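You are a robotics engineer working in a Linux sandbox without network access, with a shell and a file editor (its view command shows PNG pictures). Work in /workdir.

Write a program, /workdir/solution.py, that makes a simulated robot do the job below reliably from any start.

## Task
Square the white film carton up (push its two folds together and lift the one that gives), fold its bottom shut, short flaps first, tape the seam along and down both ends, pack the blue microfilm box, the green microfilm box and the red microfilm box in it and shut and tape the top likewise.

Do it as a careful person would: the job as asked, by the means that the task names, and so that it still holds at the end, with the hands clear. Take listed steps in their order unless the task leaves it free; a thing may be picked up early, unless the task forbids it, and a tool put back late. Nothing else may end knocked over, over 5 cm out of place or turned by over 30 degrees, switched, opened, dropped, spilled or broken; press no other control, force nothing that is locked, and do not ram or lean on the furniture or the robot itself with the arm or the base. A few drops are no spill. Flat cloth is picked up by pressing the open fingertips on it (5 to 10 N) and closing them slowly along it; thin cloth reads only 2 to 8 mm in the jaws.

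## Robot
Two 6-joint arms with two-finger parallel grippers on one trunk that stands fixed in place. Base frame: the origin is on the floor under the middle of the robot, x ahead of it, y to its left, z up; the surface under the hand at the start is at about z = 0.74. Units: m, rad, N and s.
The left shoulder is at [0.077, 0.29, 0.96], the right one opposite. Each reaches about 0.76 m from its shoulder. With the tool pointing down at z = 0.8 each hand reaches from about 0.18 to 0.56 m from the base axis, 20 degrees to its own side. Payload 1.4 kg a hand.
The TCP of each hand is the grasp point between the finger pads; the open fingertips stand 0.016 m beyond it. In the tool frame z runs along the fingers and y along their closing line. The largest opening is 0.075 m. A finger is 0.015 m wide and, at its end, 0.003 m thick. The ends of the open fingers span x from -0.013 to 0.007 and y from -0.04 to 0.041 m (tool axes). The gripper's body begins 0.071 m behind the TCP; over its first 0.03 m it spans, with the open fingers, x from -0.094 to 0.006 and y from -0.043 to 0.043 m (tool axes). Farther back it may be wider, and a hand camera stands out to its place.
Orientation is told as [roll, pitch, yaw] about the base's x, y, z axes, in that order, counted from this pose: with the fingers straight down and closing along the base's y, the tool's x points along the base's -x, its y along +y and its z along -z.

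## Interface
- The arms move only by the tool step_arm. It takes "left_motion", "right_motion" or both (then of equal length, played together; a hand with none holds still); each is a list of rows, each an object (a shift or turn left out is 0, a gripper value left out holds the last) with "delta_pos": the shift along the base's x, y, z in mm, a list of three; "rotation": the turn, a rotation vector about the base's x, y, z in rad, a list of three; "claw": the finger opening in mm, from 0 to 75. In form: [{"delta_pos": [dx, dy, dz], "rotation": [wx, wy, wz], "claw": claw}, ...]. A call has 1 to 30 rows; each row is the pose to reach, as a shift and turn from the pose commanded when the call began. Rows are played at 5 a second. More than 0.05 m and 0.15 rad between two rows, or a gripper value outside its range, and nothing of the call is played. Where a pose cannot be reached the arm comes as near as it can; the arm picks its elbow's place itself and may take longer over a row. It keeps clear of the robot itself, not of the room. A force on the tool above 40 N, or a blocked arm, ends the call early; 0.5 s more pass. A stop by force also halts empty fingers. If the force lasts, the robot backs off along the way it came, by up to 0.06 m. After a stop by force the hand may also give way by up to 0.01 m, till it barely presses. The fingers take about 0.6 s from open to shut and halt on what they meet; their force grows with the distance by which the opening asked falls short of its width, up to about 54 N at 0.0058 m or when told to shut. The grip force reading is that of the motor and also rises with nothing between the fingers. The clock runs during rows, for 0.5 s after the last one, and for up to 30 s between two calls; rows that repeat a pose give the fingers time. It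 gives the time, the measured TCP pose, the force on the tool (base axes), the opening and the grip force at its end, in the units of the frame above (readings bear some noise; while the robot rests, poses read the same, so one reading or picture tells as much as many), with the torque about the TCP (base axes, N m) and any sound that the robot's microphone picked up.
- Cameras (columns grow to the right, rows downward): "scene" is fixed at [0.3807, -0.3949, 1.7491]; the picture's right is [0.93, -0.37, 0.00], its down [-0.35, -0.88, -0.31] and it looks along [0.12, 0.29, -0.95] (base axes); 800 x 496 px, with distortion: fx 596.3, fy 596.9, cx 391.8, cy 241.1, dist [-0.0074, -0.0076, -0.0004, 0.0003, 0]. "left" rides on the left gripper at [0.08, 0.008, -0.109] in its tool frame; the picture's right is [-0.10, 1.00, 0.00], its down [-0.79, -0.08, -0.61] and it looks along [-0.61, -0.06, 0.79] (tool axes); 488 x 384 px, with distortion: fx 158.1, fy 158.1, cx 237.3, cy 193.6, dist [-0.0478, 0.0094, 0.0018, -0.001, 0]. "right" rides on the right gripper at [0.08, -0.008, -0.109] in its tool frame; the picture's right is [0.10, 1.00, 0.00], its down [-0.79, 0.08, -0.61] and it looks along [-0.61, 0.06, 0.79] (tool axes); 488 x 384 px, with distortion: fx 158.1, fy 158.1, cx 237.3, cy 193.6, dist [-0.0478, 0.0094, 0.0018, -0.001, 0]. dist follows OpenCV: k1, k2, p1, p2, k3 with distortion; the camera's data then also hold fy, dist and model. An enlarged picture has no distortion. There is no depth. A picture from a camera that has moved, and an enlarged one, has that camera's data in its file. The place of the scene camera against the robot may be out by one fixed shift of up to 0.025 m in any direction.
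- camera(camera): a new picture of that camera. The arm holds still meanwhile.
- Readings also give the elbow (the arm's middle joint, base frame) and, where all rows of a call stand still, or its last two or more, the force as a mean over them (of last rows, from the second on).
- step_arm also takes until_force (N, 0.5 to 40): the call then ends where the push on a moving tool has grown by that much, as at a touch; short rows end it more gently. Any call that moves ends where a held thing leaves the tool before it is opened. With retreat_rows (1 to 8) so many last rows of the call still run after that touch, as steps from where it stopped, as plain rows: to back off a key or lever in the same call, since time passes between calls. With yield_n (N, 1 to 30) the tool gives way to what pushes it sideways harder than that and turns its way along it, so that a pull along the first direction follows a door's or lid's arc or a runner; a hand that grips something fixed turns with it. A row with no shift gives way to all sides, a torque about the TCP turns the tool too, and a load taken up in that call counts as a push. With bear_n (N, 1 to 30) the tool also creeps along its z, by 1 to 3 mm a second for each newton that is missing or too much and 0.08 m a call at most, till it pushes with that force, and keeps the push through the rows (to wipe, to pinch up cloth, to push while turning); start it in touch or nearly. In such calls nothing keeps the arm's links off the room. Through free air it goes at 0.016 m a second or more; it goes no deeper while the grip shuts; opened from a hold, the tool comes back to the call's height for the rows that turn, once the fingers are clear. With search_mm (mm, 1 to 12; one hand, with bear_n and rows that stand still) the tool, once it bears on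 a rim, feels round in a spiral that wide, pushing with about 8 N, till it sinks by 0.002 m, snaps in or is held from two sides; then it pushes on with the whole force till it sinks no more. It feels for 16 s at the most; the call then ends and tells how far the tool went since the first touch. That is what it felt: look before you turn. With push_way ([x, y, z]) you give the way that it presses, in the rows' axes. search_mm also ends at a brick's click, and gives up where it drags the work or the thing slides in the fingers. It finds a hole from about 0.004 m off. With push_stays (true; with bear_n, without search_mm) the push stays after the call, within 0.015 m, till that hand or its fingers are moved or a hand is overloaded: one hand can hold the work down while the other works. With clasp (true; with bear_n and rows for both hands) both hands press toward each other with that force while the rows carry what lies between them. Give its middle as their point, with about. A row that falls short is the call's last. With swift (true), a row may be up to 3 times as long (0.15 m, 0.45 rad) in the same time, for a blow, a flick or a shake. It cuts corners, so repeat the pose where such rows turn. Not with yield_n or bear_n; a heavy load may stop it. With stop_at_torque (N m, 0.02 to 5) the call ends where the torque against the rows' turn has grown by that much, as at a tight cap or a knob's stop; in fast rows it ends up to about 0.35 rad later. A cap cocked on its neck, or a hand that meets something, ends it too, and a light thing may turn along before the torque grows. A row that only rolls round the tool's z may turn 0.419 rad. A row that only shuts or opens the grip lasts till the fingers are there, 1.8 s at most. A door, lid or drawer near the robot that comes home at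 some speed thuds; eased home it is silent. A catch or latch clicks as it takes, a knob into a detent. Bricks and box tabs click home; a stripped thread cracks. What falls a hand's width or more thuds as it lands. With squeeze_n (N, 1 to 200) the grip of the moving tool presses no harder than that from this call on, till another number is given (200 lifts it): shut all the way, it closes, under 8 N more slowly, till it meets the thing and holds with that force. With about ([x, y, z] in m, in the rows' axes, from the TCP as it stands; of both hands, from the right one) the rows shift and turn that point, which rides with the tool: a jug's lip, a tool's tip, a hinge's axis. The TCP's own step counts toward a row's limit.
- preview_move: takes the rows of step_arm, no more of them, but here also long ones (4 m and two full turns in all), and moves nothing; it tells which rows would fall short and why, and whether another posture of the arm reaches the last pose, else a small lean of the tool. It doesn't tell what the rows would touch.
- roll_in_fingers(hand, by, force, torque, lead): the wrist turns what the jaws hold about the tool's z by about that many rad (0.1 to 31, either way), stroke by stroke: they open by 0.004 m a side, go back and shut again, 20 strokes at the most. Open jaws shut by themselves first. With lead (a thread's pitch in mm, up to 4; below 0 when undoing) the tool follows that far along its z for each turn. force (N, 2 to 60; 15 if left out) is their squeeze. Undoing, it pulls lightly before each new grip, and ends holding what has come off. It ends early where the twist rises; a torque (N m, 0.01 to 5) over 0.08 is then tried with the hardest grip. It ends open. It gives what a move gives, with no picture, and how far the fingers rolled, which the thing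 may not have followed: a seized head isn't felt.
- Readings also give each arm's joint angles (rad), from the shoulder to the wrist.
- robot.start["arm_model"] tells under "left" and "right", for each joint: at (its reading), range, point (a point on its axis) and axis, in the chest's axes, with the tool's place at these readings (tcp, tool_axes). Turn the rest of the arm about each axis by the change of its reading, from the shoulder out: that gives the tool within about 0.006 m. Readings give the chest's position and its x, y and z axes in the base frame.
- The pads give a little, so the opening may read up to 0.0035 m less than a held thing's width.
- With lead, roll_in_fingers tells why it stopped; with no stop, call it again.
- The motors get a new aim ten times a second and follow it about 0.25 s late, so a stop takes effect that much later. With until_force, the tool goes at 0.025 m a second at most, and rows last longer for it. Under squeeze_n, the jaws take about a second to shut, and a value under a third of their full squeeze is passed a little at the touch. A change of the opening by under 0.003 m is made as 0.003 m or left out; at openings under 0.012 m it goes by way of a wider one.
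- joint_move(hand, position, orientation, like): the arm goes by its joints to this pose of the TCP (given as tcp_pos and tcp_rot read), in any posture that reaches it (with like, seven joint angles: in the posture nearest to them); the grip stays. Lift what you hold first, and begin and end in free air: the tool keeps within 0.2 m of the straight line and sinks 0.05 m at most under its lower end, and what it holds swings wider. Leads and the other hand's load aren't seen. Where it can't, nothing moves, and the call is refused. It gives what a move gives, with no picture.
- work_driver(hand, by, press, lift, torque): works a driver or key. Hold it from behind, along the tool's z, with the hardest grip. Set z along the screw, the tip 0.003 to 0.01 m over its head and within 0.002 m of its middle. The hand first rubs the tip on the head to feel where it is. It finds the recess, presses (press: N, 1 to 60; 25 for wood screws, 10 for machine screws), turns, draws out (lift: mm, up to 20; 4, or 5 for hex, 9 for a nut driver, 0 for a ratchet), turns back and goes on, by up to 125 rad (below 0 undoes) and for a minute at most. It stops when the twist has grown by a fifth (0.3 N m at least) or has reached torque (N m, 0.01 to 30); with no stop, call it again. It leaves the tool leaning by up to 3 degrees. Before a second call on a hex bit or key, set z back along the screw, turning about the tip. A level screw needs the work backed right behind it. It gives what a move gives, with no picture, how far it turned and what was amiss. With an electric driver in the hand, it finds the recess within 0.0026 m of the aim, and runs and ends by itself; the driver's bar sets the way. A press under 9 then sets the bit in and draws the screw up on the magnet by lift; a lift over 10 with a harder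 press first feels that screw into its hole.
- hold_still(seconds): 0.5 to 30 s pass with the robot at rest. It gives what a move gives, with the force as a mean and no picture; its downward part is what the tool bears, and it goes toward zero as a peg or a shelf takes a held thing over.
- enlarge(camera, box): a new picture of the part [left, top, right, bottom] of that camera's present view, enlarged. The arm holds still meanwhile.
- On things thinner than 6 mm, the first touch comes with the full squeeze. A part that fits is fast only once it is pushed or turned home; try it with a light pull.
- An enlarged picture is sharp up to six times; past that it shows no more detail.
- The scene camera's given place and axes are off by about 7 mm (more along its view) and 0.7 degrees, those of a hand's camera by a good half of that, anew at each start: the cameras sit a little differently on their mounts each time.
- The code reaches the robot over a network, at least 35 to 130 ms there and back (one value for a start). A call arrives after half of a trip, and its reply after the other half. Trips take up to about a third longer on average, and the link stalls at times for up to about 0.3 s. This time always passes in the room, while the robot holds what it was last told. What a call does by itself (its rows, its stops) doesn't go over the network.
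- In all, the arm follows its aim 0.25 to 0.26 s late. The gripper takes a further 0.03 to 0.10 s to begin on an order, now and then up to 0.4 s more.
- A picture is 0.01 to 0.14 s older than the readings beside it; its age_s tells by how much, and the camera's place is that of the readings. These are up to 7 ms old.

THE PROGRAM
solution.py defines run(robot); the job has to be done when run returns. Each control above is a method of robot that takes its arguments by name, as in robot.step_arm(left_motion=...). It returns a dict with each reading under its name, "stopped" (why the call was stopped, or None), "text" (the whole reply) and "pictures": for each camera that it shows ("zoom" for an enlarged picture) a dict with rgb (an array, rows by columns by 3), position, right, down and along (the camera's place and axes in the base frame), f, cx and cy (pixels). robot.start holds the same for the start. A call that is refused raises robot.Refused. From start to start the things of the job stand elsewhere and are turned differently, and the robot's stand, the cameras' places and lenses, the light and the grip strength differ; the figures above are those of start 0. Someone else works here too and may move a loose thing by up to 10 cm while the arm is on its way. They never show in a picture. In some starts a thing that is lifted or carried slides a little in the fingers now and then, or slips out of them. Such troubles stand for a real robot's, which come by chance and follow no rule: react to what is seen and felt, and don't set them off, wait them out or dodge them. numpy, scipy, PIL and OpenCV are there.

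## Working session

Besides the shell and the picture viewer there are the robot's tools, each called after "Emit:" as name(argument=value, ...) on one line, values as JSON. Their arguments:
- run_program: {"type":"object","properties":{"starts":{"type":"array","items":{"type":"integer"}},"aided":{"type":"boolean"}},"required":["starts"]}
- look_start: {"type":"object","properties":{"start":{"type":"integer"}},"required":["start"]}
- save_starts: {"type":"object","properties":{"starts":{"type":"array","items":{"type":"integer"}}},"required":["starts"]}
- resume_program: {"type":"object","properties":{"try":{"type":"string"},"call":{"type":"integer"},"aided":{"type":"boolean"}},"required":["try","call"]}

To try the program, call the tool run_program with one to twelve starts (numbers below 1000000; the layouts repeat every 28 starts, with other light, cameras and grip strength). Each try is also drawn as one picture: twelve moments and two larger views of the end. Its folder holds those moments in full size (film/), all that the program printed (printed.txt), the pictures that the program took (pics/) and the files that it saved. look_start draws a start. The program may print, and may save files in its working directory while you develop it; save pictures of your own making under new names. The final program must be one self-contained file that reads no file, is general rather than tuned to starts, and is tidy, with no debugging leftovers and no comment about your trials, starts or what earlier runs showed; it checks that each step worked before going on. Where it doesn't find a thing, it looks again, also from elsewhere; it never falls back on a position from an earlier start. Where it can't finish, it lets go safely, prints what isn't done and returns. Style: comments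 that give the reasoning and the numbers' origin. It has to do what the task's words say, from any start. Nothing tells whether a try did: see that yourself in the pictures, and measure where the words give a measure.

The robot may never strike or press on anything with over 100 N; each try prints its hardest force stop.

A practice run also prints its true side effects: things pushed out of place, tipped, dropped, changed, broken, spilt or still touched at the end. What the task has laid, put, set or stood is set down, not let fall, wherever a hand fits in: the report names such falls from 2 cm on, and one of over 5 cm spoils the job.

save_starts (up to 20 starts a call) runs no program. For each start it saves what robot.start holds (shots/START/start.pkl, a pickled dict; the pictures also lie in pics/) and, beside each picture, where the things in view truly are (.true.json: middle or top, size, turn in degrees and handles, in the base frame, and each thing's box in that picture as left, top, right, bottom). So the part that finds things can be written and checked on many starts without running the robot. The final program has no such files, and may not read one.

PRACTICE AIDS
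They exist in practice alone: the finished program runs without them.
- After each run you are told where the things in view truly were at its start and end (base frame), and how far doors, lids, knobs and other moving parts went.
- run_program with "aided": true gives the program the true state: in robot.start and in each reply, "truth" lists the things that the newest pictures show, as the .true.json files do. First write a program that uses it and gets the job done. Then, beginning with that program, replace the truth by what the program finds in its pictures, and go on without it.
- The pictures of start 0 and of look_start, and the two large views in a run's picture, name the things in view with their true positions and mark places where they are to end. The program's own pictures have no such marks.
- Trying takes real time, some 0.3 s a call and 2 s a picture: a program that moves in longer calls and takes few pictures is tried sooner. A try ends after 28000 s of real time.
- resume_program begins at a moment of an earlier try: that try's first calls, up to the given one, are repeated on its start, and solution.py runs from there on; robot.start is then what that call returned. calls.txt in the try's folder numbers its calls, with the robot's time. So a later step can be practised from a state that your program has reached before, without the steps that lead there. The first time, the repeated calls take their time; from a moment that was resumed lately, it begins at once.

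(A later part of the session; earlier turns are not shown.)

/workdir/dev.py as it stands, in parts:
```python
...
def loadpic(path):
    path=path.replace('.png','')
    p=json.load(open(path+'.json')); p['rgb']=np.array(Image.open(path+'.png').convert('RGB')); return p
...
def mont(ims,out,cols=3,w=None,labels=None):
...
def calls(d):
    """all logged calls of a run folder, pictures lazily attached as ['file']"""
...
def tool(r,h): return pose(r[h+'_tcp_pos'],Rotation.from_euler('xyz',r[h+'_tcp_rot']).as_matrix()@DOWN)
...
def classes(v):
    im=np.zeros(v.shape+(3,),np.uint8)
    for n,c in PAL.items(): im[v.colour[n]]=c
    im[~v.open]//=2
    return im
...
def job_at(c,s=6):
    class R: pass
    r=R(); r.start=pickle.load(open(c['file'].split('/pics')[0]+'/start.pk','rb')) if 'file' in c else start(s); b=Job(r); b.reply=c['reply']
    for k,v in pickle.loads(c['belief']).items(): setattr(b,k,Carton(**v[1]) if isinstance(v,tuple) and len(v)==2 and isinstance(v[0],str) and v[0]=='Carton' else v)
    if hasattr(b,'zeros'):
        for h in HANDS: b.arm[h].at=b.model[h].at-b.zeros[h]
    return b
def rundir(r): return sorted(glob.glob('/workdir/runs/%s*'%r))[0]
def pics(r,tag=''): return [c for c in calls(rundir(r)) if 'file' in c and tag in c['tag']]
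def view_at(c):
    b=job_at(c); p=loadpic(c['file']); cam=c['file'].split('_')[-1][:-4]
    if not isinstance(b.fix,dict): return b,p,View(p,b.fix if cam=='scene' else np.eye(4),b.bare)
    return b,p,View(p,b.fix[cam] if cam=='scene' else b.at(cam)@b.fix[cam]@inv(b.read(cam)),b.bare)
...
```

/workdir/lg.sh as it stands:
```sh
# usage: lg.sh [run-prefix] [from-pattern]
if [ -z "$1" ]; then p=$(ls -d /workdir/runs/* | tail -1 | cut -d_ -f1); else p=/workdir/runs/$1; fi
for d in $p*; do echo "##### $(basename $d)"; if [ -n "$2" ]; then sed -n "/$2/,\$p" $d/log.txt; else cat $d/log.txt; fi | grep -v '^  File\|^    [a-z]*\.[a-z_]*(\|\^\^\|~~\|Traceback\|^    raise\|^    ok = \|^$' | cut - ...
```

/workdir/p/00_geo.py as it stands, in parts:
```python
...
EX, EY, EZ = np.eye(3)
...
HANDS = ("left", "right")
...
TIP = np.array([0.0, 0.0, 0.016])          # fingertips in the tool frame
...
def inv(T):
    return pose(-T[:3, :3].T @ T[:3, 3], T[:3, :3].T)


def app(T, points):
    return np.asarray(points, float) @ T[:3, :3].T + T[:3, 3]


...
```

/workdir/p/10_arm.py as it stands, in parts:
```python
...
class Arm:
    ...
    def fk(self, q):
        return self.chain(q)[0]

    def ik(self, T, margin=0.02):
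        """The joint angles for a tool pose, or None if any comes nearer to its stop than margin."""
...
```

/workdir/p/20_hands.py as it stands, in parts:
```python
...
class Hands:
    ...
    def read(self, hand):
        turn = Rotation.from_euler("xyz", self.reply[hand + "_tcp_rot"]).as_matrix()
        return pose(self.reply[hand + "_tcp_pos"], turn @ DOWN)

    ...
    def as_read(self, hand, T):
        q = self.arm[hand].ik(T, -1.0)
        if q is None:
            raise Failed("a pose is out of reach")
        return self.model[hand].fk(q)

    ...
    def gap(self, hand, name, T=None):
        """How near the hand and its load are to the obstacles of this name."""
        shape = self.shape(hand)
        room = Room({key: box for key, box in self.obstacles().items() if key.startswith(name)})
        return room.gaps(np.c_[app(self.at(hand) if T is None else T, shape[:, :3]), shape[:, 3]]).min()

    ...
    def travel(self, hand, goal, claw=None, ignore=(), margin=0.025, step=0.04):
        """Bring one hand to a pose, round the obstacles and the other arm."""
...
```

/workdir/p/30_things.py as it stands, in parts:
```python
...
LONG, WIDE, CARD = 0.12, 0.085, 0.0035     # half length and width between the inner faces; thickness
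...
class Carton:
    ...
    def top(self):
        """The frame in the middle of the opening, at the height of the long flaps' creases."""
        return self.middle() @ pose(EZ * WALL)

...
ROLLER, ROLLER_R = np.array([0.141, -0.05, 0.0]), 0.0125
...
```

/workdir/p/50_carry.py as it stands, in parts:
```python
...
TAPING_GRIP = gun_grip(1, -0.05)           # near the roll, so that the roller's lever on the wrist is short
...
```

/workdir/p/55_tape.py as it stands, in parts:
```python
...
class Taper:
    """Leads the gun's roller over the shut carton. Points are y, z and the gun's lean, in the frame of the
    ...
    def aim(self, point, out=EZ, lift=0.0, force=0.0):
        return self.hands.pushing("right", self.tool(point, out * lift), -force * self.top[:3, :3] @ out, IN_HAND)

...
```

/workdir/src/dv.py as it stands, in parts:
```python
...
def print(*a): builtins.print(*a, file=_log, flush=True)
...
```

```bash
cd /workdir && sh lg.sh 088_start104 "== 11" | grep -v "heard: rip" | cut -c1-170 | head -120; grep -B3 -A3 "TROUBLE squaring" runs/088_start104/log.txt | cut -c1-420
```

```text
##### 088_start104
== 11 taping the top t=1157 cpu=44
    take gun [ 0.36  -0.671  0.534] [ 0.377 -0.664  0.555]
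    width 0.0217
    check 0.001 0.01 9
      roller [ -3. -71.  24.] [0. 0. 0.]  
      roller [ -3. -72.  18.] [0. 0. 0.]  
      roller [ -2. -71.  13.] [0. 0. 0.]  
      roller [  1. -71.  13.] [0. 0. 0.]  
      roller [  7. -70.  13.] [0. 0. 0.]  
      roller [ 11. -69.  13.] [0. 0. 0.] rip 
      roller [ 15. -69.  13.] [0. 0. 0.]  
    felt TRUE [ 11. -70.  14.] carton [-6. -9.] -3
      roller [ -1. -73.  32.] [ 0.  0. -3.]  
      1193.7 heard: snap
      roller [  -2. -153.  -59.] [ 0.  0. -3.]  
      roller [  -2. -148.  -58.] [ 0.  0. -3.]  
      roller [  -2. -143.  -59.] [ 0.  0. -3.]  
      roller [  -2. -138.  -59.] [ 0.  0. -3.]  
      roller [  -0. -138.  -59.] [ 0.  0. -3.]  
      roller [   1. -138.  -61.] [ 0.  0. -3.]  
    felt TRUE [  -1. -137.  -61.] carton [-6. -9.] -3
      roller [  -3. -134.  -58.] [ 0. -2. -3.] rip, snap, rip, snap, rip 
      1204.8 heard: snap, rip
      roller [  -3. -135.  -53.] [ 0.  1. -3.] snap, rip 
      roller [  -2. -136.  -47.] [ 0.  2. -3.]  
      roller [  -2. -136.  -42.] [ 0.  1. -3.]  
      roller [  -2. -136.  -36.] [ 0.  1. -3.] rip 
      roller [  -3. -136.  -30.] [ 0.  1. -3.]  
      roller [  -3. -136.  -25.] [ 0.  1. -3.]  
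      roller [  -3. -136.  -17.] [ 0.  1. -3.]  
      roller [  -2. -136.  -11.] [ 0.  1. -3.] rip TRUE [  -5. -138.  -13.] carton [-6. -9.] -3
      roller [   6. -106.   16.] [ 0.  2. -3.] rip 
      roller [   6. -106.   15.] [ 0.  2. -3.]  
      roller [   6. -104.   16.] [ 0.  2. -4.]  
      roller [  6. -99.  16.] [ 0.  2. -5.] rip 
      roller [  6. -91.  16.] [ 0.  2. -4.]  
      roller [  5. -82.  16.] [ 0.  2. -5.]  
      roller [  5. -70.  16.] [ 0.  2. -5.] rip TRUE [  3. -70.  13.] carton [-6. -9.] -3
      roller [  5. -61.  16.] [ 0.  2. -4.]  
      roller [  5. -51.  16.] [ 0.  2. -5.] rip 
      roller [  6. -41.  16.] [ 0.  2. -5.]  
      roller [  5. -30.  16.] [ 0.  2. -4.] rip 
      roller [  3. -23.  16.] [ 0.  2. -5.]  
      roller [  1. -13.  15.] [ 0.  2. -5.] rip TRUE [ -5. -16.  13.] carton [-6. -9.] -3
      roller [-1. -6. 15.] [ 0.  2. -6.]  
      roller [-2.  3. 16.] [ 0.  2. -6.]  
      roller [-2. 14. 15.] [ 0.  2. -7.] rip 
      roller [-2. 27. 16.] [ 0.  2. -7.] rip 
      roller [-1. 38. 16.] [ 0.  2. -7.]  
      roller [-2. 48. 16.] [ 0.  2. -7.] rip TRUE [-4. 44. 13.] carton [-6. -9.] -3
      roller [-2. 59. 16.] [ 0.  2. -8.]  
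      roller [-1. 69. 16.] [ 0.  2. -8.] rip 
      roller [-1. 74. 16.] [ 0.  2. -8.]  
      roller [-1. 80. 16.] [ 0.  2. -8.]  
      roller [-0. 85. 16.] [ 0.  2. -8.] rip 
      roller [-0. 90. 16.] [ 0.  2. -8.]  
      roller [-1. 95. 16.] [ 0.  2. -8.]  
      roller [ -0. 100.  16.] [ 0.  2. -7.]  
      roller [ -1. 105.  16.] [ 0.  2. -7.] rip TRUE [ -4. 102.  11.] carton [-6. -9.] -3
      roller [ -0. 150. -12.] [ 0.  2. -7.]  
    down left [-0.021  0.065  0.001]
      roller [ -1. 144. -14.] [ 0.  2. -7.]  
      roller [ -1. 139. -14.] [ 0.  2. -7.]  
      roller [  2. 137. -13.] [ 0.  2. -7.]  
      roller [  7. 136. -14.] [ 0.  2. -7.] rip 
      roller [ 11. 136. -13.] [ 0.  2. -7.]  
    felt TRUE [  5. 136. -21.] carton [-6. -9.] -3
      roller [  3. 135. -13.] [ 0.  2. -7.] rip 
      roller [  3. 135. -15.] [ 0.  1. -7.]  
      roller [  2. 136. -23.] [ 0.  0. -7.]  
      roller [  2. 136. -30.] [ 0. -0. -7.]  
      roller [  2. 136. -38.] [ 0. -1. -7.] rip TRUE [ -4. 134. -46.] carton [-6. -9.] -3
      1307.5 right hand out of reach, approached as far as the arm can: row 18 (row 18: the arm would meet the other arm; short by 0.004 m and 0.017 rad)
      1307.5 heard: snap, rip, snap, rip
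      1308.3 left hand out of reach, approached as far as the arm can: row 1 (row 1: the arm would meet the other arm; short by 0.008 m and 0.035 rad)
    TROUBLE taping the top a move was cut short: out of reach
      1309.4 right hand out of reach, approached as far as the arm can: row 1 (row 1: the arm would meet the other arm; short by 0.006 m and 0.035 rad)
      1318.3 left hand out of reach, approached as far as the arm can: row 3 (row 3: the arm would meet the other arm; short by 0.008 m and 0.017 rad)
      1320.8 left hand out of reach, approached as far as the arm can: row 1 (row 1: the arm would meet the other arm; short by 0.027 m and 0.035 rad)
    TROUBLE taping the top a move was cut short: out of reach
      1329.6 left hand out of reach, approached as far as the arm can: row 1 (row 1: the arm would meet the other arm; short by 0.026 m and 0.07 rad)
      1332.2 left hand out of reach, approached as far as the arm can: row 1 (row 1: the arm would meet the other arm; short by 0.033 m and 0.07 rad)
    TROUBLE taping the top a move was cut short: out of reach
      1336.4 right hand out of reach, approached as far as the arm can: row 5 (row 5: the arm would meet the other arm; short by 0.013 m and 0.0 rad)
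      1342.8 left hand out of reach, approached as far as the arm can: row 3 (row 3: the arm would meet the other arm; short by 0.033 m and 0.087 rad)
    TROUBLE taping the top a pose is out of the right arm's reach
    C [0.506, -0.238, 0.8] yaw -88.0 tilt 90 bab=90 bat=90 frb=90 frt=90 leb=90 let=90 lew=90 rib=90 rit=90 | b [0.408, -0.234, 0.796] -179 | g [0.406, -0.173, 0.792] 0 |
    check 0.002 0.005 71
    levels -0.0008458862586385851 -0.0008275464331726212
      273.6 left hand out of reach, approached as far as the arm can: row 9 (row 9: the arm would meet the robot's body; short by 0.004 m and 0.0 rad)
    TROUBLE squaring the carton a move was cut short: out of reach
    carton [ 0.448 -0.143  0.   ] 2.0 False 0.99 0.0
    carton [ 0.448 -0.143  0.   ] 2.0 False 0.99 0.0
    check 0.002 0.005 156
```

```bash
cd /workdir && python3 - <<'E'
exec(open('dev.py').read())
P=pics('088_start102','taping the top'); print([(i,os.path.basename(c['file'])[:-4],round(c['t'])) for i,c in enumerate(P)])
Q=pics('088_start114','taping'); print([(i,os.path.basename(c['file'])[:-4],round(c['t'])) for i,c in enumerate(Q)][:8])
b,p,v=view_at(Q[0])
mont([P[2]['file'],P[3]['file'],P[4]['file'],Q[0]['file'],classes(v),Q[1]['file']],'a.jpg',3,520)
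for c in [c for c in calls(rundir('088_start102')) if 1048<c['t']<1075]:
    r=c['reply']; print(round(c['t'],1),c['name'],*[(app(tool(r,h),TIP)*1e3).round() for h in HANDS],r['left_ft_force'],r['right_ft_force'],r['right_width'],[(t['centre'],t['yaw'],t['tilt']) for t in r['truth'] if 'gun' in t['name']])
E
```

```text
[(0, '486_right', 1033), (1, '493_scene', 1047), (2, '500_scene', 1055), (3, '504_scene', 1064), (4, '509_right', 1074), (5, '511_right', 1077), (6, '513_scene', 1081), (7, '515_right', 1085), (8, '524_right', 1098), (9, '527_right', 1106), (10, '529_right', 1109), (11, '536_scene', 1123), (12, '545_scene', 1133), (13, '549_scene', 1140), (14, '554_scene', 1154), (15, '556_right', 1158), (16, '557_scene', 1158), (17, '560_scene', 1164), (18, '561_scene', 1164), (19, '562_scene', 1164), (20, '563_left', 1164), (21, '564_right', 1164)]
[(0, '257_right', 548), (1, '259_right', 551), (2, '261_right', 553), (3, '263_right', 556), (4, '264_scene', 556), (5, '265_scene', 556), (6, '267_scene', 561), (7, '269_right', 565)]
1048.9 step_arm [424. -62. 855.] [ 449. -211. 1090.] [-2.1, 1.8, 18.5] [-0.2, 0.7, -2.1] 0.0218 [([0.426, -0.241, 1.038], -82.0, 91)]
1050.0 step_arm [424. -62. 855.] [ 449. -212. 1085.] [-1.3, 1.1, 18.2] [-1.0, -0.4, -2.2] 0.0218 [([0.426, -0.242, 1.033], -82.0, 91)]
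1051.2 step_arm [424. -62. 855.] [ 449. -212. 1079.] [-1.8, 1.2, 19.1] [-1.0, 0.9, -1.7] 0.0218 [([0.426, -0.242, 1.027], -83.0, 91)]
1052.3 step_arm [424. -62. 855.] [ 449. -212. 1073.] [-2.3, 1.8, 17.6] [-0.2, -0.1, -1.6] 0.0218 [([0.426, -0.242, 1.022], -82.0, 91)]
1053.5 step_arm [424. -62. 855.] [ 449. -211. 1073.] [-2.2, 2.0, 18.4] [2.1, -0.2, -1.5] 0.0218 [([0.427, -0.242, 1.021], -79.0, 91)]
1054.6 step_arm [424. -62. 855.] [ 450. -211. 1074.] [-2.4, 1.5, 18.1] [-0.4, -0.9, -0.1] 0.0218 [([0.43, -0.241, 1.022], -74.0, 93)]
1054.6 camera [424. -62. 855.] [ 450. -211. 1074.] [-2.4, 1.5, 18.1] [-0.4, -0.9, -0.1] 0.0218 [([0.43, -0.241, 1.022], -74.0, 93)]
1056.8 step_arm [424. -62. 855.] [ 450. -211. 1096.] [-2.2, 2.3, 18.4] [1.0, -0.5, -6.1] 0.0218 [([0.428, -0.242, 1.044], -82.0, 91)]
1062.2 step_arm [426. -65. 861.] [ 471. -425. 1028.] [-3.4, 3.6, 5.0] [1.5, -2.0, -4.3] 0.0271 [([0.429, -0.394, 0.865], 92.0, 91)]
1063.6 step_arm [424. -63. 854.] [ 471. -426. 1028.] [-3.5, 3.5, 21.9] [0.4, -2.2, 0.2] 0.0199 [([0.429, -0.393, 0.867], 92.0, 92)]
1063.6 camera [424. -63. 854.] [ 471. -426. 1028.] [-3.5, 3.5, 21.9] [0.4, -2.2, 0.2] 0.0199 [([0.429, -0.393, 0.867], 92.0, 92)]
1069.6 step_arm [424. -63. 854.] [ 352. -701.  783.] [-2.9, 3.8, 22.5] [-4.7, 8.8, -0.2] 0.0197 [([0.468, -0.58, 0.793], 38.0, 12)]
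1071.5 step_arm [424. -63. 854.] [ 351. -705.  750.] [-3.3, 3.9, 22.1] [-0.5, -0.7, 1.7] 0.0197 [([0.468, -0.584, 0.777], 38.0, 7)]
1072.9 step_arm [424. -63. 854.] [ 345. -708.  746.] [-3.0, 2.8, 21.9] [2.0, -3.7, 0.2] 0.0722 [([0.467, -0.58, 0.769], 35.0, 0)]
1074.2 step_arm [424. -63. 854.] [ 344. -708.  809.] [-3.0, 4.0, 22.7] [0.4, -0.5, -2.1] 0.0722 [([0.467, -0.58, 0.769], 35.0, 0)]
1074.2 camera [424. -63. 854.] [ 344. -708.  809.] [-3.0, 4.0, 22.7] [0.4, -0.5, -2.1] 0.0722 [([0.467, -0.58, 0.769], 35.0, 0)]
```

View /workdir/v/a.jpg

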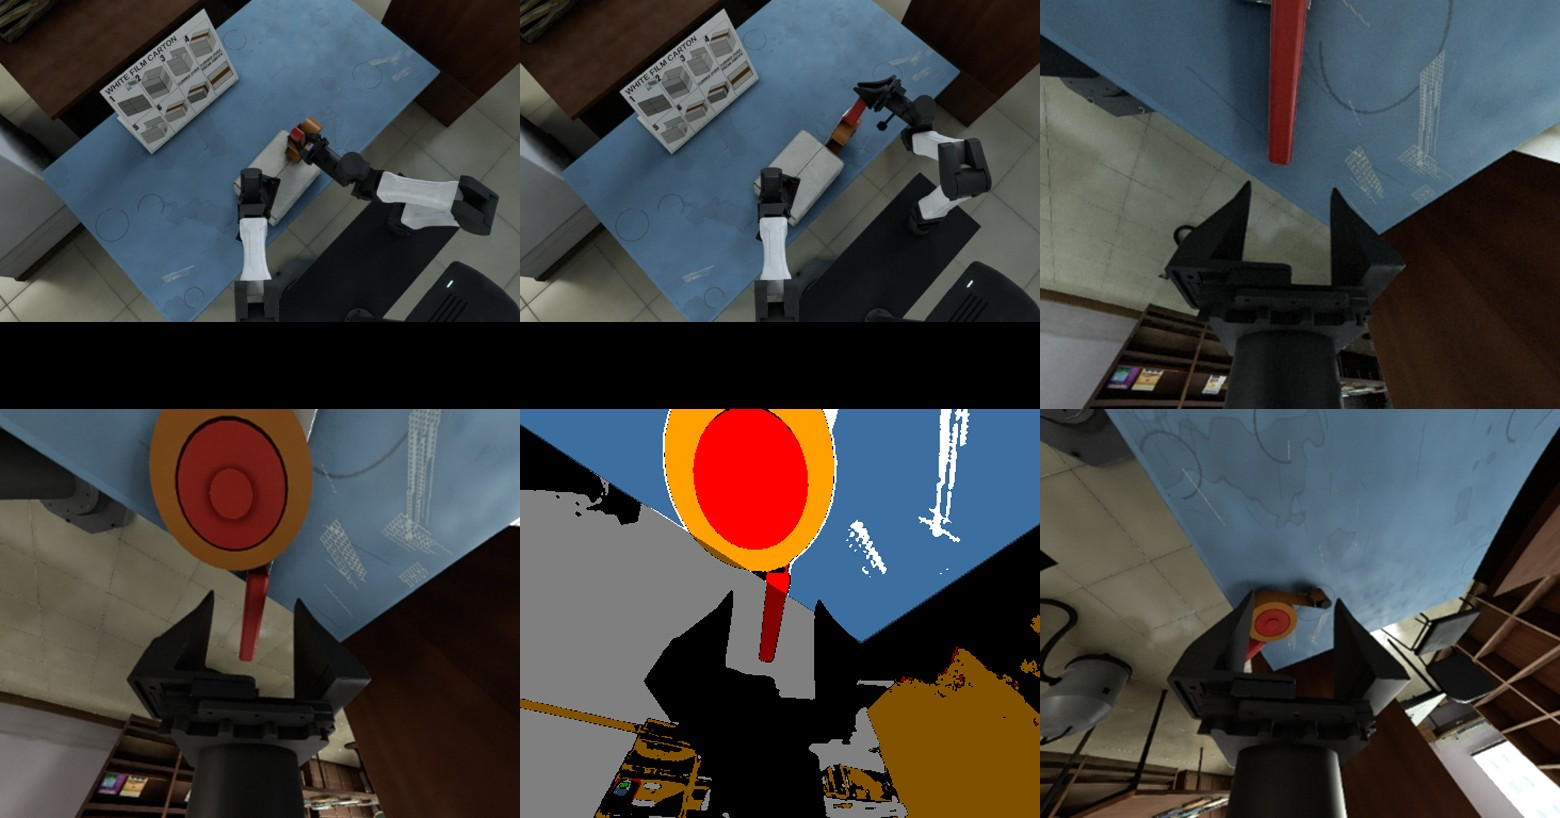

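```bash
cd /workdir && cat > tp.py <<'E'
exec(open('dev.py').read())
def log(*a): pass
for run,tag,t0 in [('088_start102','taping the top',1054.6),('088_start102','taping the top',1133),('087_start2','taping',555.8),('088_start101','taping the bottom',None)]:
    P=pics(run,tag); c=P[2] if t0 is None else min(P,key=lambda c:abs(c['t']-t0))
    b=job_at(c); b.pressing=set(); top=b.carton.top(); g=Taper(b,top); lid=CARD+ROLLER_R; wall=LONG+CARD+ROLLER_R
    b.aim['right']=g.aim((-0.07,lid,15),EZ,0.025); b.told['right']=b.as_read('right',b.aim['right'])
    out=[]
    def play(rows,claw,o):
        out.extend(r['right'] for r in rows); b.told.update(rows[-1])
    b.play=play
    b.travel('right',g.tool((-wall,-0.05,-20),-0.04*EY),margin=0.02,step=0.03)
    print(run,c['t'],len(out))
    for k,T in enumerate(out):
        q=b.model['right'].ik(T,-1); X=b.arm['right'].fk(q); G=inv(top)@X@inv(TAPING_GRIP)
        print('  ',k+1,(1e3*app(G,ROLLER)).round(),'lean %.0f'%np.degrees(math.atan2(-G[1,0],-G[2,0])),'gap %.0f'%(1e3*b.gap('right','carton',X)),np.degrees(q).round())
E
OMP_NUM_THREADS=1 python3 tp.py | awk 'NR<=32 || /start/ || NR%2==0' | cut -c1-130
```

```text
088_start102 1054.6 24
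   1 [ 25. -72.  61.] lean 13 gap 43 [ 19. -25. 143. -34. 105. -12.]
   2 [ 36. -75.  65.] lean 11 gap 47 [ 16. -24. 143. -36. 100. -10.]
   3 [ 45. -79.  70.] lean 10 gap 52 [ 12. -24. 143. -38.  95.  -8.]
   4 [ 54. -84.  75.] lean 8 gap 56 [  8. -23. 143. -40.  90.  -7.]
   5 [ 60. -90.  79.] lean 7 gap 60 [  5. -22. 143. -42.  85.  -5.]
   6 [ 65. -97.  84.] lean 6 gap 65 [  1. -21. 143. -45.  80.  -3.]
   7 [  69. -106.   88.] lean 5 gap 68 [ -3. -20. 142. -47.  75.  -1.]
   8 [  70. -114.   91.] lean 5 gap 72 [ -6. -20. 142. -49.  71.   0.]
   9 [  70. -124.   94.] lean 4 gap 75 [-10. -19. 142. -51.  66.   2.]
   10 [  68. -134.   96.] lean 4 gap 78 [-13. -18. 142. -53.  61.   4.]
   11 [  64. -145.   97.] lean 3 gap 82 [-17. -17. 142. -55.  56.   6.]
   12 [  59. -156.   97.] lean 3 gap 86 [-21. -16. 142. -57.  51.   7.]
   13 [  51. -168.   96.] lean 4 gap 91 [-24. -16. 142. -59.  46.   9.]
   14 [  42. -180.   94.] lean 4 gap 96 [-28. -15. 142. -61.  41.  11.]
   15 [  31. -192.   91.] lean 4 gap 101 [-32. -14. 141. -63.  37.  13.]
   16 [  18. -205.   87.] lean 5 gap 105 [-35. -13. 141. -65.  32.  15.]
   17 [  18. -205.   87.] lean 5 gap 105 [-35. -13. 141. -65.  32.  15.]
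   18 [  19. -203.   68.] lean 1 gap 91 [-35. -10. 143. -66.  35.  16.]
   19 [  19. -200.   49.] lean -2 gap 78 [-35.  -7. 144. -67.  37.  17.]
   20 [  18. -197.   31.] lean -6 gap 67 [-35.  -5. 145. -68.  40.  18.]
   21 [  17. -194.   12.] lean -9 gap 58 [-35.  -2. 146. -69.  43.  19.]
   22 [  15. -190.   -6.] lean -12 gap 53 [-35.   1. 147. -69.  46.  20.]
   23 [  12. -186.  -24.] lean -15 gap 49 [-35.   4. 149. -70.  49.  21.]
   24 [   8. -182.  -41.] lean -19 gap 46 [-35.   7. 150. -71.  52.  22.]
088_start102 1132.9 24
   1 [ 25. -71.  60.] lean 13 gap 43 [ 20. -25. 143. -34. 105. -12.]
   2 [ 36. -74.  65.] lean 11 gap 47 [ 16. -24. 143. -36. 100. -10.]
   3 [ 45. -79.  70.] lean 10 gap 52 [ 12. -24. 143. -38.  95.  -8.]
   4 [ 54. -84.  74.] lean 8 gap 56 [  9. -23. 143. -40.  90.  -7.]
   5 [ 61. -90.  79.] lean 7 gap 60 [  5. -22. 143. -42.  85.  -5.]
   6 [ 66. -97.  84.] lean 6 gap 65 [  1. -21. 143. -45.  81.  -3.]
   8 [  71. -114.   91.] lean 5 gap 72 [ -6. -20. 142. -49.  71.   0.]
   10 [  68. -134.   96.] lean 4 gap 78 [-13. -18. 142. -53.  61.   4.]
   12 [  59. -156.   97.] lean 3 gap 86 [-20. -16. 142. -57.  51.   7.]
   14 [  42. -180.   94.] lean 4 gap 96 [-28. -15. 142. -61.  42.  11.]
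   16 [  18. -205.   87.] lean 5 gap 105 [-35. -13. 141. -65.  32.  15.]
   18 [  19. -203.   68.] lean 1 gap 91 [-35. -10. 143. -66.  35.  16.]
   20 [  19. -197.   31.] lean -6 gap 67 [-35.  -5. 145. -68.  40.  18.]
   22 [  15. -190.   -6.] lean -12 gap 53 [-35.   1. 148. -69.  46.  20.]
   24 [   8. -182.  -41.] lean -19 gap 46 [-35.   7. 150. -71.  52.  22.]
087_start2 555.8 24
   1 [ 23. -72.  61.] lean 12 gap 44 [ 20. -23. 123. -15. 109. -15.]
   3 [ 40. -81.  71.] lean 9 gap 52 [ 13. -23. 125. -19.  99. -11.]
   5 [ 51. -93.  81.] lean 6 gap 62 [  5. -24. 126. -22.  88.  -7.]
   7 [  54. -108.   91.] lean 4 gap 71 [ -3. -24. 127. -26.  78.  -3.]
   9 [  50. -125.   98.] lean 2 gap 78 [-10. -25. 128. -29.  68.   0.]
   11 [  39. -143.  102.] lean 2 gap 85 [-18. -26. 129. -33.  58.   4.]
   13 [  21. -161.  101.] lean 2 gap 91 [-25. -26. 130. -36.  48.   8.]
   15 [  -4. -180.   95.] lean 2 gap 97 [-33. -27. 131. -40.  37.  12.]
   17 [  -0. -181.   79.] lean -0 gap 85 [-33. -25. 133. -40.  40.  13.]
   19 [   6. -183.   46.] lean -6 gap 62 [-33. -20. 135. -41.  45.  15.]
   21 [  10. -183.   12.] lean -11 gap 47 [-33. -16. 138. -43.  50.  17.]
   23 [  11. -182.  -21.] lean -16 gap 45 [-33. -12. 140. -44.  55.  19.]
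088_start101 524.5 25
   2 [ 31. -75.  64.] lean 11 gap 47 [ 17. -25. 125. -14. 104. -13.]
   4 [ 46. -85.  74.] lean 7 gap 56 [  9. -26. 126. -18.  94.  -9.]
   6 [ 53. -97.  84.] lean 5 gap 65 [  2. -27. 127. -21.  84.  -6.]
   8 [  55. -111.   93.] lean 3 gap 73 [ -5. -27. 128. -24.  75.  -2.]
   10 [  49. -127.   99.] lean 2 gap 79 [-13. -28. 130. -27.  65.   1.]
   12 [  38. -144.  102.] lean 2 gap 85 [-20. -29. 131. -31.  55.   5.]
   14 [  20. -162.  100.] lean 2 gap 91 [-28. -29. 132. -34.  45.   9.]
   16 [  -4. -179.   94.] lean 3 gap 96 [-35. -30. 133. -37.  35.  12.]
   18 [  -0. -181.   78.] lean 0 gap 84 [-35. -28. 134. -38.  38.  13.]
   20 [   6. -182.   45.] lean -5 gap 61 [-35. -24. 137. -39.  43.  15.]
   22 [  10. -183.   12.] lean -11 gap 47 [-35. -19. 140. -40.  48.  17.]
   24 [  10. -182.  -22.] lean -16 gap 45 [-35. -15. 142. -42.  53.  19.]
```

```bash
cd /workdir && python3 - <<'E'
exec(open('dev.py').read())
P=pics('088_start102','taping the top')
for c in [c for c in calls(rundir('088_start102')) if 1130<c['t']<1150]:
    r=c['reply']; print(round(c['t'],1),c['name'],*[(app(tool(r,h),TIP)*1e3).round() for h in HANDS],r['left_ft_force'],r['right_ft_force'],r['right_width'],r['right_finger_force'],[(t['centre'],t['yaw'],t['tilt']) for t in r['truth'] if 'gun' in t['name'] or t['name']=='white film carton'])
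ims=[loadpic(P[i]['file'])['rgb'][30:330,330:730] for i in (2,3,12,13)]
mont(ims,'a.jpg',2,700)
E
grep -n "thud" runs/*/log.txt | cut -c1-110 | tail; sed -n '/== 6/,$p' runs/088_start105/log.txt | grep -v "heard: rip" | cut -c1-170 | head -70
```

```text
1130.6 step_arm [424. -63. 854.] [ 448. -207. 1065.] [-3.0, 3.7, 22.1] [-1.2, 0.5, -2.4] 0.0218 51.1 [([0.514, -0.154, 0.8], -85.0, 90), ([0.429, -0.235, 1.022], -82.0, 91)]
1131.7 step_arm [424. -63. 854.] [ 450. -206. 1065.] [-2.3, 3.2, 22.0] [-1.2, 0.5, -0.1] 0.0218 51.0 [([0.514, -0.154, 0.8], -85.0, 90), ([0.431, -0.234, 1.021], -78.0, 92)]
1132.9 step_arm [424. -63. 854.] [ 450. -206. 1065.] [-2.4, 3.6, 22.6] [-1.0, -0.9, 0.3] 0.0218 50.9 [([0.514, -0.154, 0.8], -85.0, 90), ([0.433, -0.234, 1.022], -74.0, 93)]
1132.9 camera [424. -63. 854.] [ 450. -206. 1065.] [-2.4, 3.6, 22.6] [-1.0, -0.9, 0.3] 0.0218 50.9 [([0.514, -0.154, 0.8], -85.0, 90), ([0.433, -0.234, 1.022], -74.0, 93)]
1135.1 step_arm [424. -63. 854.] [ 448. -207. 1088.] [-2.3, 3.3, 22.6] [-1.2, -0.3, -6.0] 0.0218 50.7 [([0.514, -0.154, 0.8], -85.0, 90), ([0.429, -0.235, 1.045], -81.0, 91)]
1139.1 step_arm [427. -67. 860.] [ 448. -363. 1136.] [-4.2, 5.1, 4.5] [-1.9, 0.3, -2.0] 0.0 39.2 [([0.514, -0.153, 0.8], -85.0, 90), ([0.533, -0.534, 0.769], 120.0, 0)]
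1140.5 step_arm [427. -61. 853.] [ 448. -363. 1136.] [-1.6, 0.2, 20.6] [-0.1, 0.4, -2.3] 0.0 39.2 [([0.514, -0.153, 0.8], -85.0, 90), ([0.534, -0.534, 0.769], 120.0, 0)]
1140.5 camera [427. -61. 853.] [ 448. -363. 1136.] [-1.6, 0.2, 20.6] [-0.1, 0.4, -2.3] 0.0 39.2 [([0.514, -0.153, 0.8], -85.0, 90), ([0.534, -0.534, 0.769], 120.0, 0)]
1142.4 step_arm [429. -65. 858.] [ 448. -363. 1136.] [-4.6, 3.2, 8.7] [-1.8, -0.3, -1.1] 0.0 39.1 [([0.514, -0.153, 0.8], -85.0, 90), ([0.534, -0.534, 0.769], 120.0, 0)]
1143.7 step_arm [426. -61. 888.] [ 448. -363. 1136.] [-3.2, 2.3, -0.1] [-0.3, -0.6, -1.6] 0.0 39.3 [([0.514, -0.153, 0.8], -85.0, 90), ([0.534, -0.534, 0.769], 120.0, 0)]
1149.6 step_arm [426. -61. 889.] [ 312. -399.  987.] [-0.2, -0.4, 0.3] [-0.6, -0.5, 1.3] 0.0 39.2 [([0.514, -0.153, 0.8], -85.0, 90), ([0.534, -0.534, 0.769], 120.0, 0)]
runs/088_start102/log.txt:199:      1062.2 heard: thud
runs/088_start102/log.txt:220:      1139.1 heard: thud
== 6 taping the bottom t=544 cpu=28
    take gun [ 0.36  -0.67   0.524] [ 0.361 -0.666  0.513]
    width 0.0218
      557.7 STOP stopped in row 4 (right hand): the held thing left the tool; the commanded pose is now the measured one
    TROUBLE taping the bottom a move was cut short: stopped in row 4 (right hand): the held thing left the tool; the commanded pose is now the measured one
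    carton [ 0.432 -0.167 -0.013] 90.0 True 0.83 0.0
    take gun [ 0.384 -0.667  0.66 ] [ 0.383 -0.668  0.675]
    width 0.0218
    check 0.002 0.02 48
      roller [ -3. -69.  30.] [0. 0. 0.]  
      roller [ -4. -68.  25.] [0. 0. 0.]  
      roller [ -4. -70.  20.] [0. 0. 0.]  
      roller [ -4. -69.  15.] [0. 0. 0.]  
      roller [  1. -68.  15.] [0. 0. 0.]  
      roller [  4. -66.  15.] [0. 0. 0.]  
    felt TRUE [  2. -65.  15.] carton [ 1. -1.] 1
      roller [ -2. -69.  40.] [ 0.  0. -1.]  
      roller [  -3. -152.  -50.] [ 0.  0. -1.]  
      roller [  -2. -147.  -49.] [ 0.  0. -1.]  
      roller [  -1. -142.  -50.] [ 0.  0. -1.]  
      roller [  -1. -137.  -51.] [ 0.  0. -1.]  
      roller [  -0. -135.  -51.] [ 0.  0. -1.]  
      roller [   1. -134.  -52.] [ 0.  0. -1.]  
    felt TRUE [  -0. -134.  -52.] carton [ 1. -1.] 1
      roller [  -3. -132.  -50.] [ 0.  2. -1.] rip 
      roller [  -2. -135.  -46.] [ 0.  6. -1.]  
      roller [  -2. -136.  -40.] [ 0.  6. -1.]  
      roller [  -2. -136.  -35.] [ 0.  7. -1.]  
      roller [  -2. -136.  -29.] [ 0.  7. -1.] rip 
      roller [  -2. -136.  -23.] [ 0.  7. -1.]  
      roller [  -2. -136.  -17.] [ 0.  7. -1.]  
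      roller [  -2. -136.  -11.] [ 0.  6. -1.] rip TRUE [  -4. -133.  -13.] carton [ 1. -1.] 1
      roller [  -1. -105.   16.] [ 0.  7. -1.]  
      roller [  -4. -105.   15.] [ 0.  7. -1.] rip 
      roller [  -2. -103.   16.] [ 0.  7. -3.]  
      roller [ -1. -98.  16.] [ 0.  7. -3.]  
      roller [ -1. -93.  16.] [ 0.  7. -3.]  
      roller [ -1. -85.  16.] [ 0.  7. -3.]  
      roller [ -1. -80.  16.] [ 0.  7. -3.] rip 
      roller [ -0. -70.  16.] [ 0.  7. -3.]  
      roller [ -2. -60.  16.] [ 0.  7. -3.] rip TRUE [ -2. -55.  16.] carton [ 1. -1.] 1
      roller [ -1. -51.  16.] [ 0.  7. -2.]  
      roller [ -2. -41.  16.] [ 0.  7. -3.] rip 
      roller [ -1. -31.  16.] [ 0.  7. -2.]  
      roller [ -2. -21.  16.] [ 0.  7. -3.] rip 
      roller [ -3. -11.  16.] [ 0.  7. -3.]  
      roller [-3. -1. 16.] [ 0.  7. -3.] rip TRUE [-2.  5. 16.] carton [ 1. -1.] 1
      roller [-2. 10. 16.] [ 0.  7. -3.]  
      roller [-2. 20. 16.] [ 0.  7. -3.] rip 
      roller [-1. 31. 16.] [ 0.  7. -3.]  
      roller [-2. 41. 16.] [ 0.  7. -3.] rip 
      roller [-1. 52. 16.] [ 0.  7. -3.]  
      roller [-1. 62. 16.] [ 0.  7. -3.] rip TRUE [-1. 70. 15.] carton [ 1. -1.] 1
      roller [-1. 74. 16.] [ 0.  7. -2.] rip 
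      roller [-0. 78. 16.] [ 0.  7. -2.]  
      roller [ 0. 84. 16.] [ 0.  7. -2.]  
      roller [ 0. 89. 16.] [ 0.  7. -2.]  
      roller [ 0. 93. 16.] [ 0.  7. -2.] rip 
      roller [-0. 99. 16.] [ 0.  7. -2.]  
      roller [ -0. 104.  16.] [ 0.  7. -2.]  
      roller [  0. 109.  16.] [ 0.  7. -1.]  
      roller [  1. 123.  -3.] [ 0.  7. -1.]  
    TROUBLE taping the bottom the tape has not taken all along
      693.5 heard: snap
    set gun [ 0.383 -0.668  0.674] [ 0.385 -0.664  0.695]
    carton [ 0.432 -0.174 -0.018] 90.0 True 0.99 0.0
    carton [ 0.432 -0.174 -0.018] 90.0 True 0.99 0.0
    down left [0.002 0.094 0.001]
    carton [ 0.434 -0.174 -0.018] 90.0 True 0.82 0.0
    down left [-0.002  0.096 -0.003]
```

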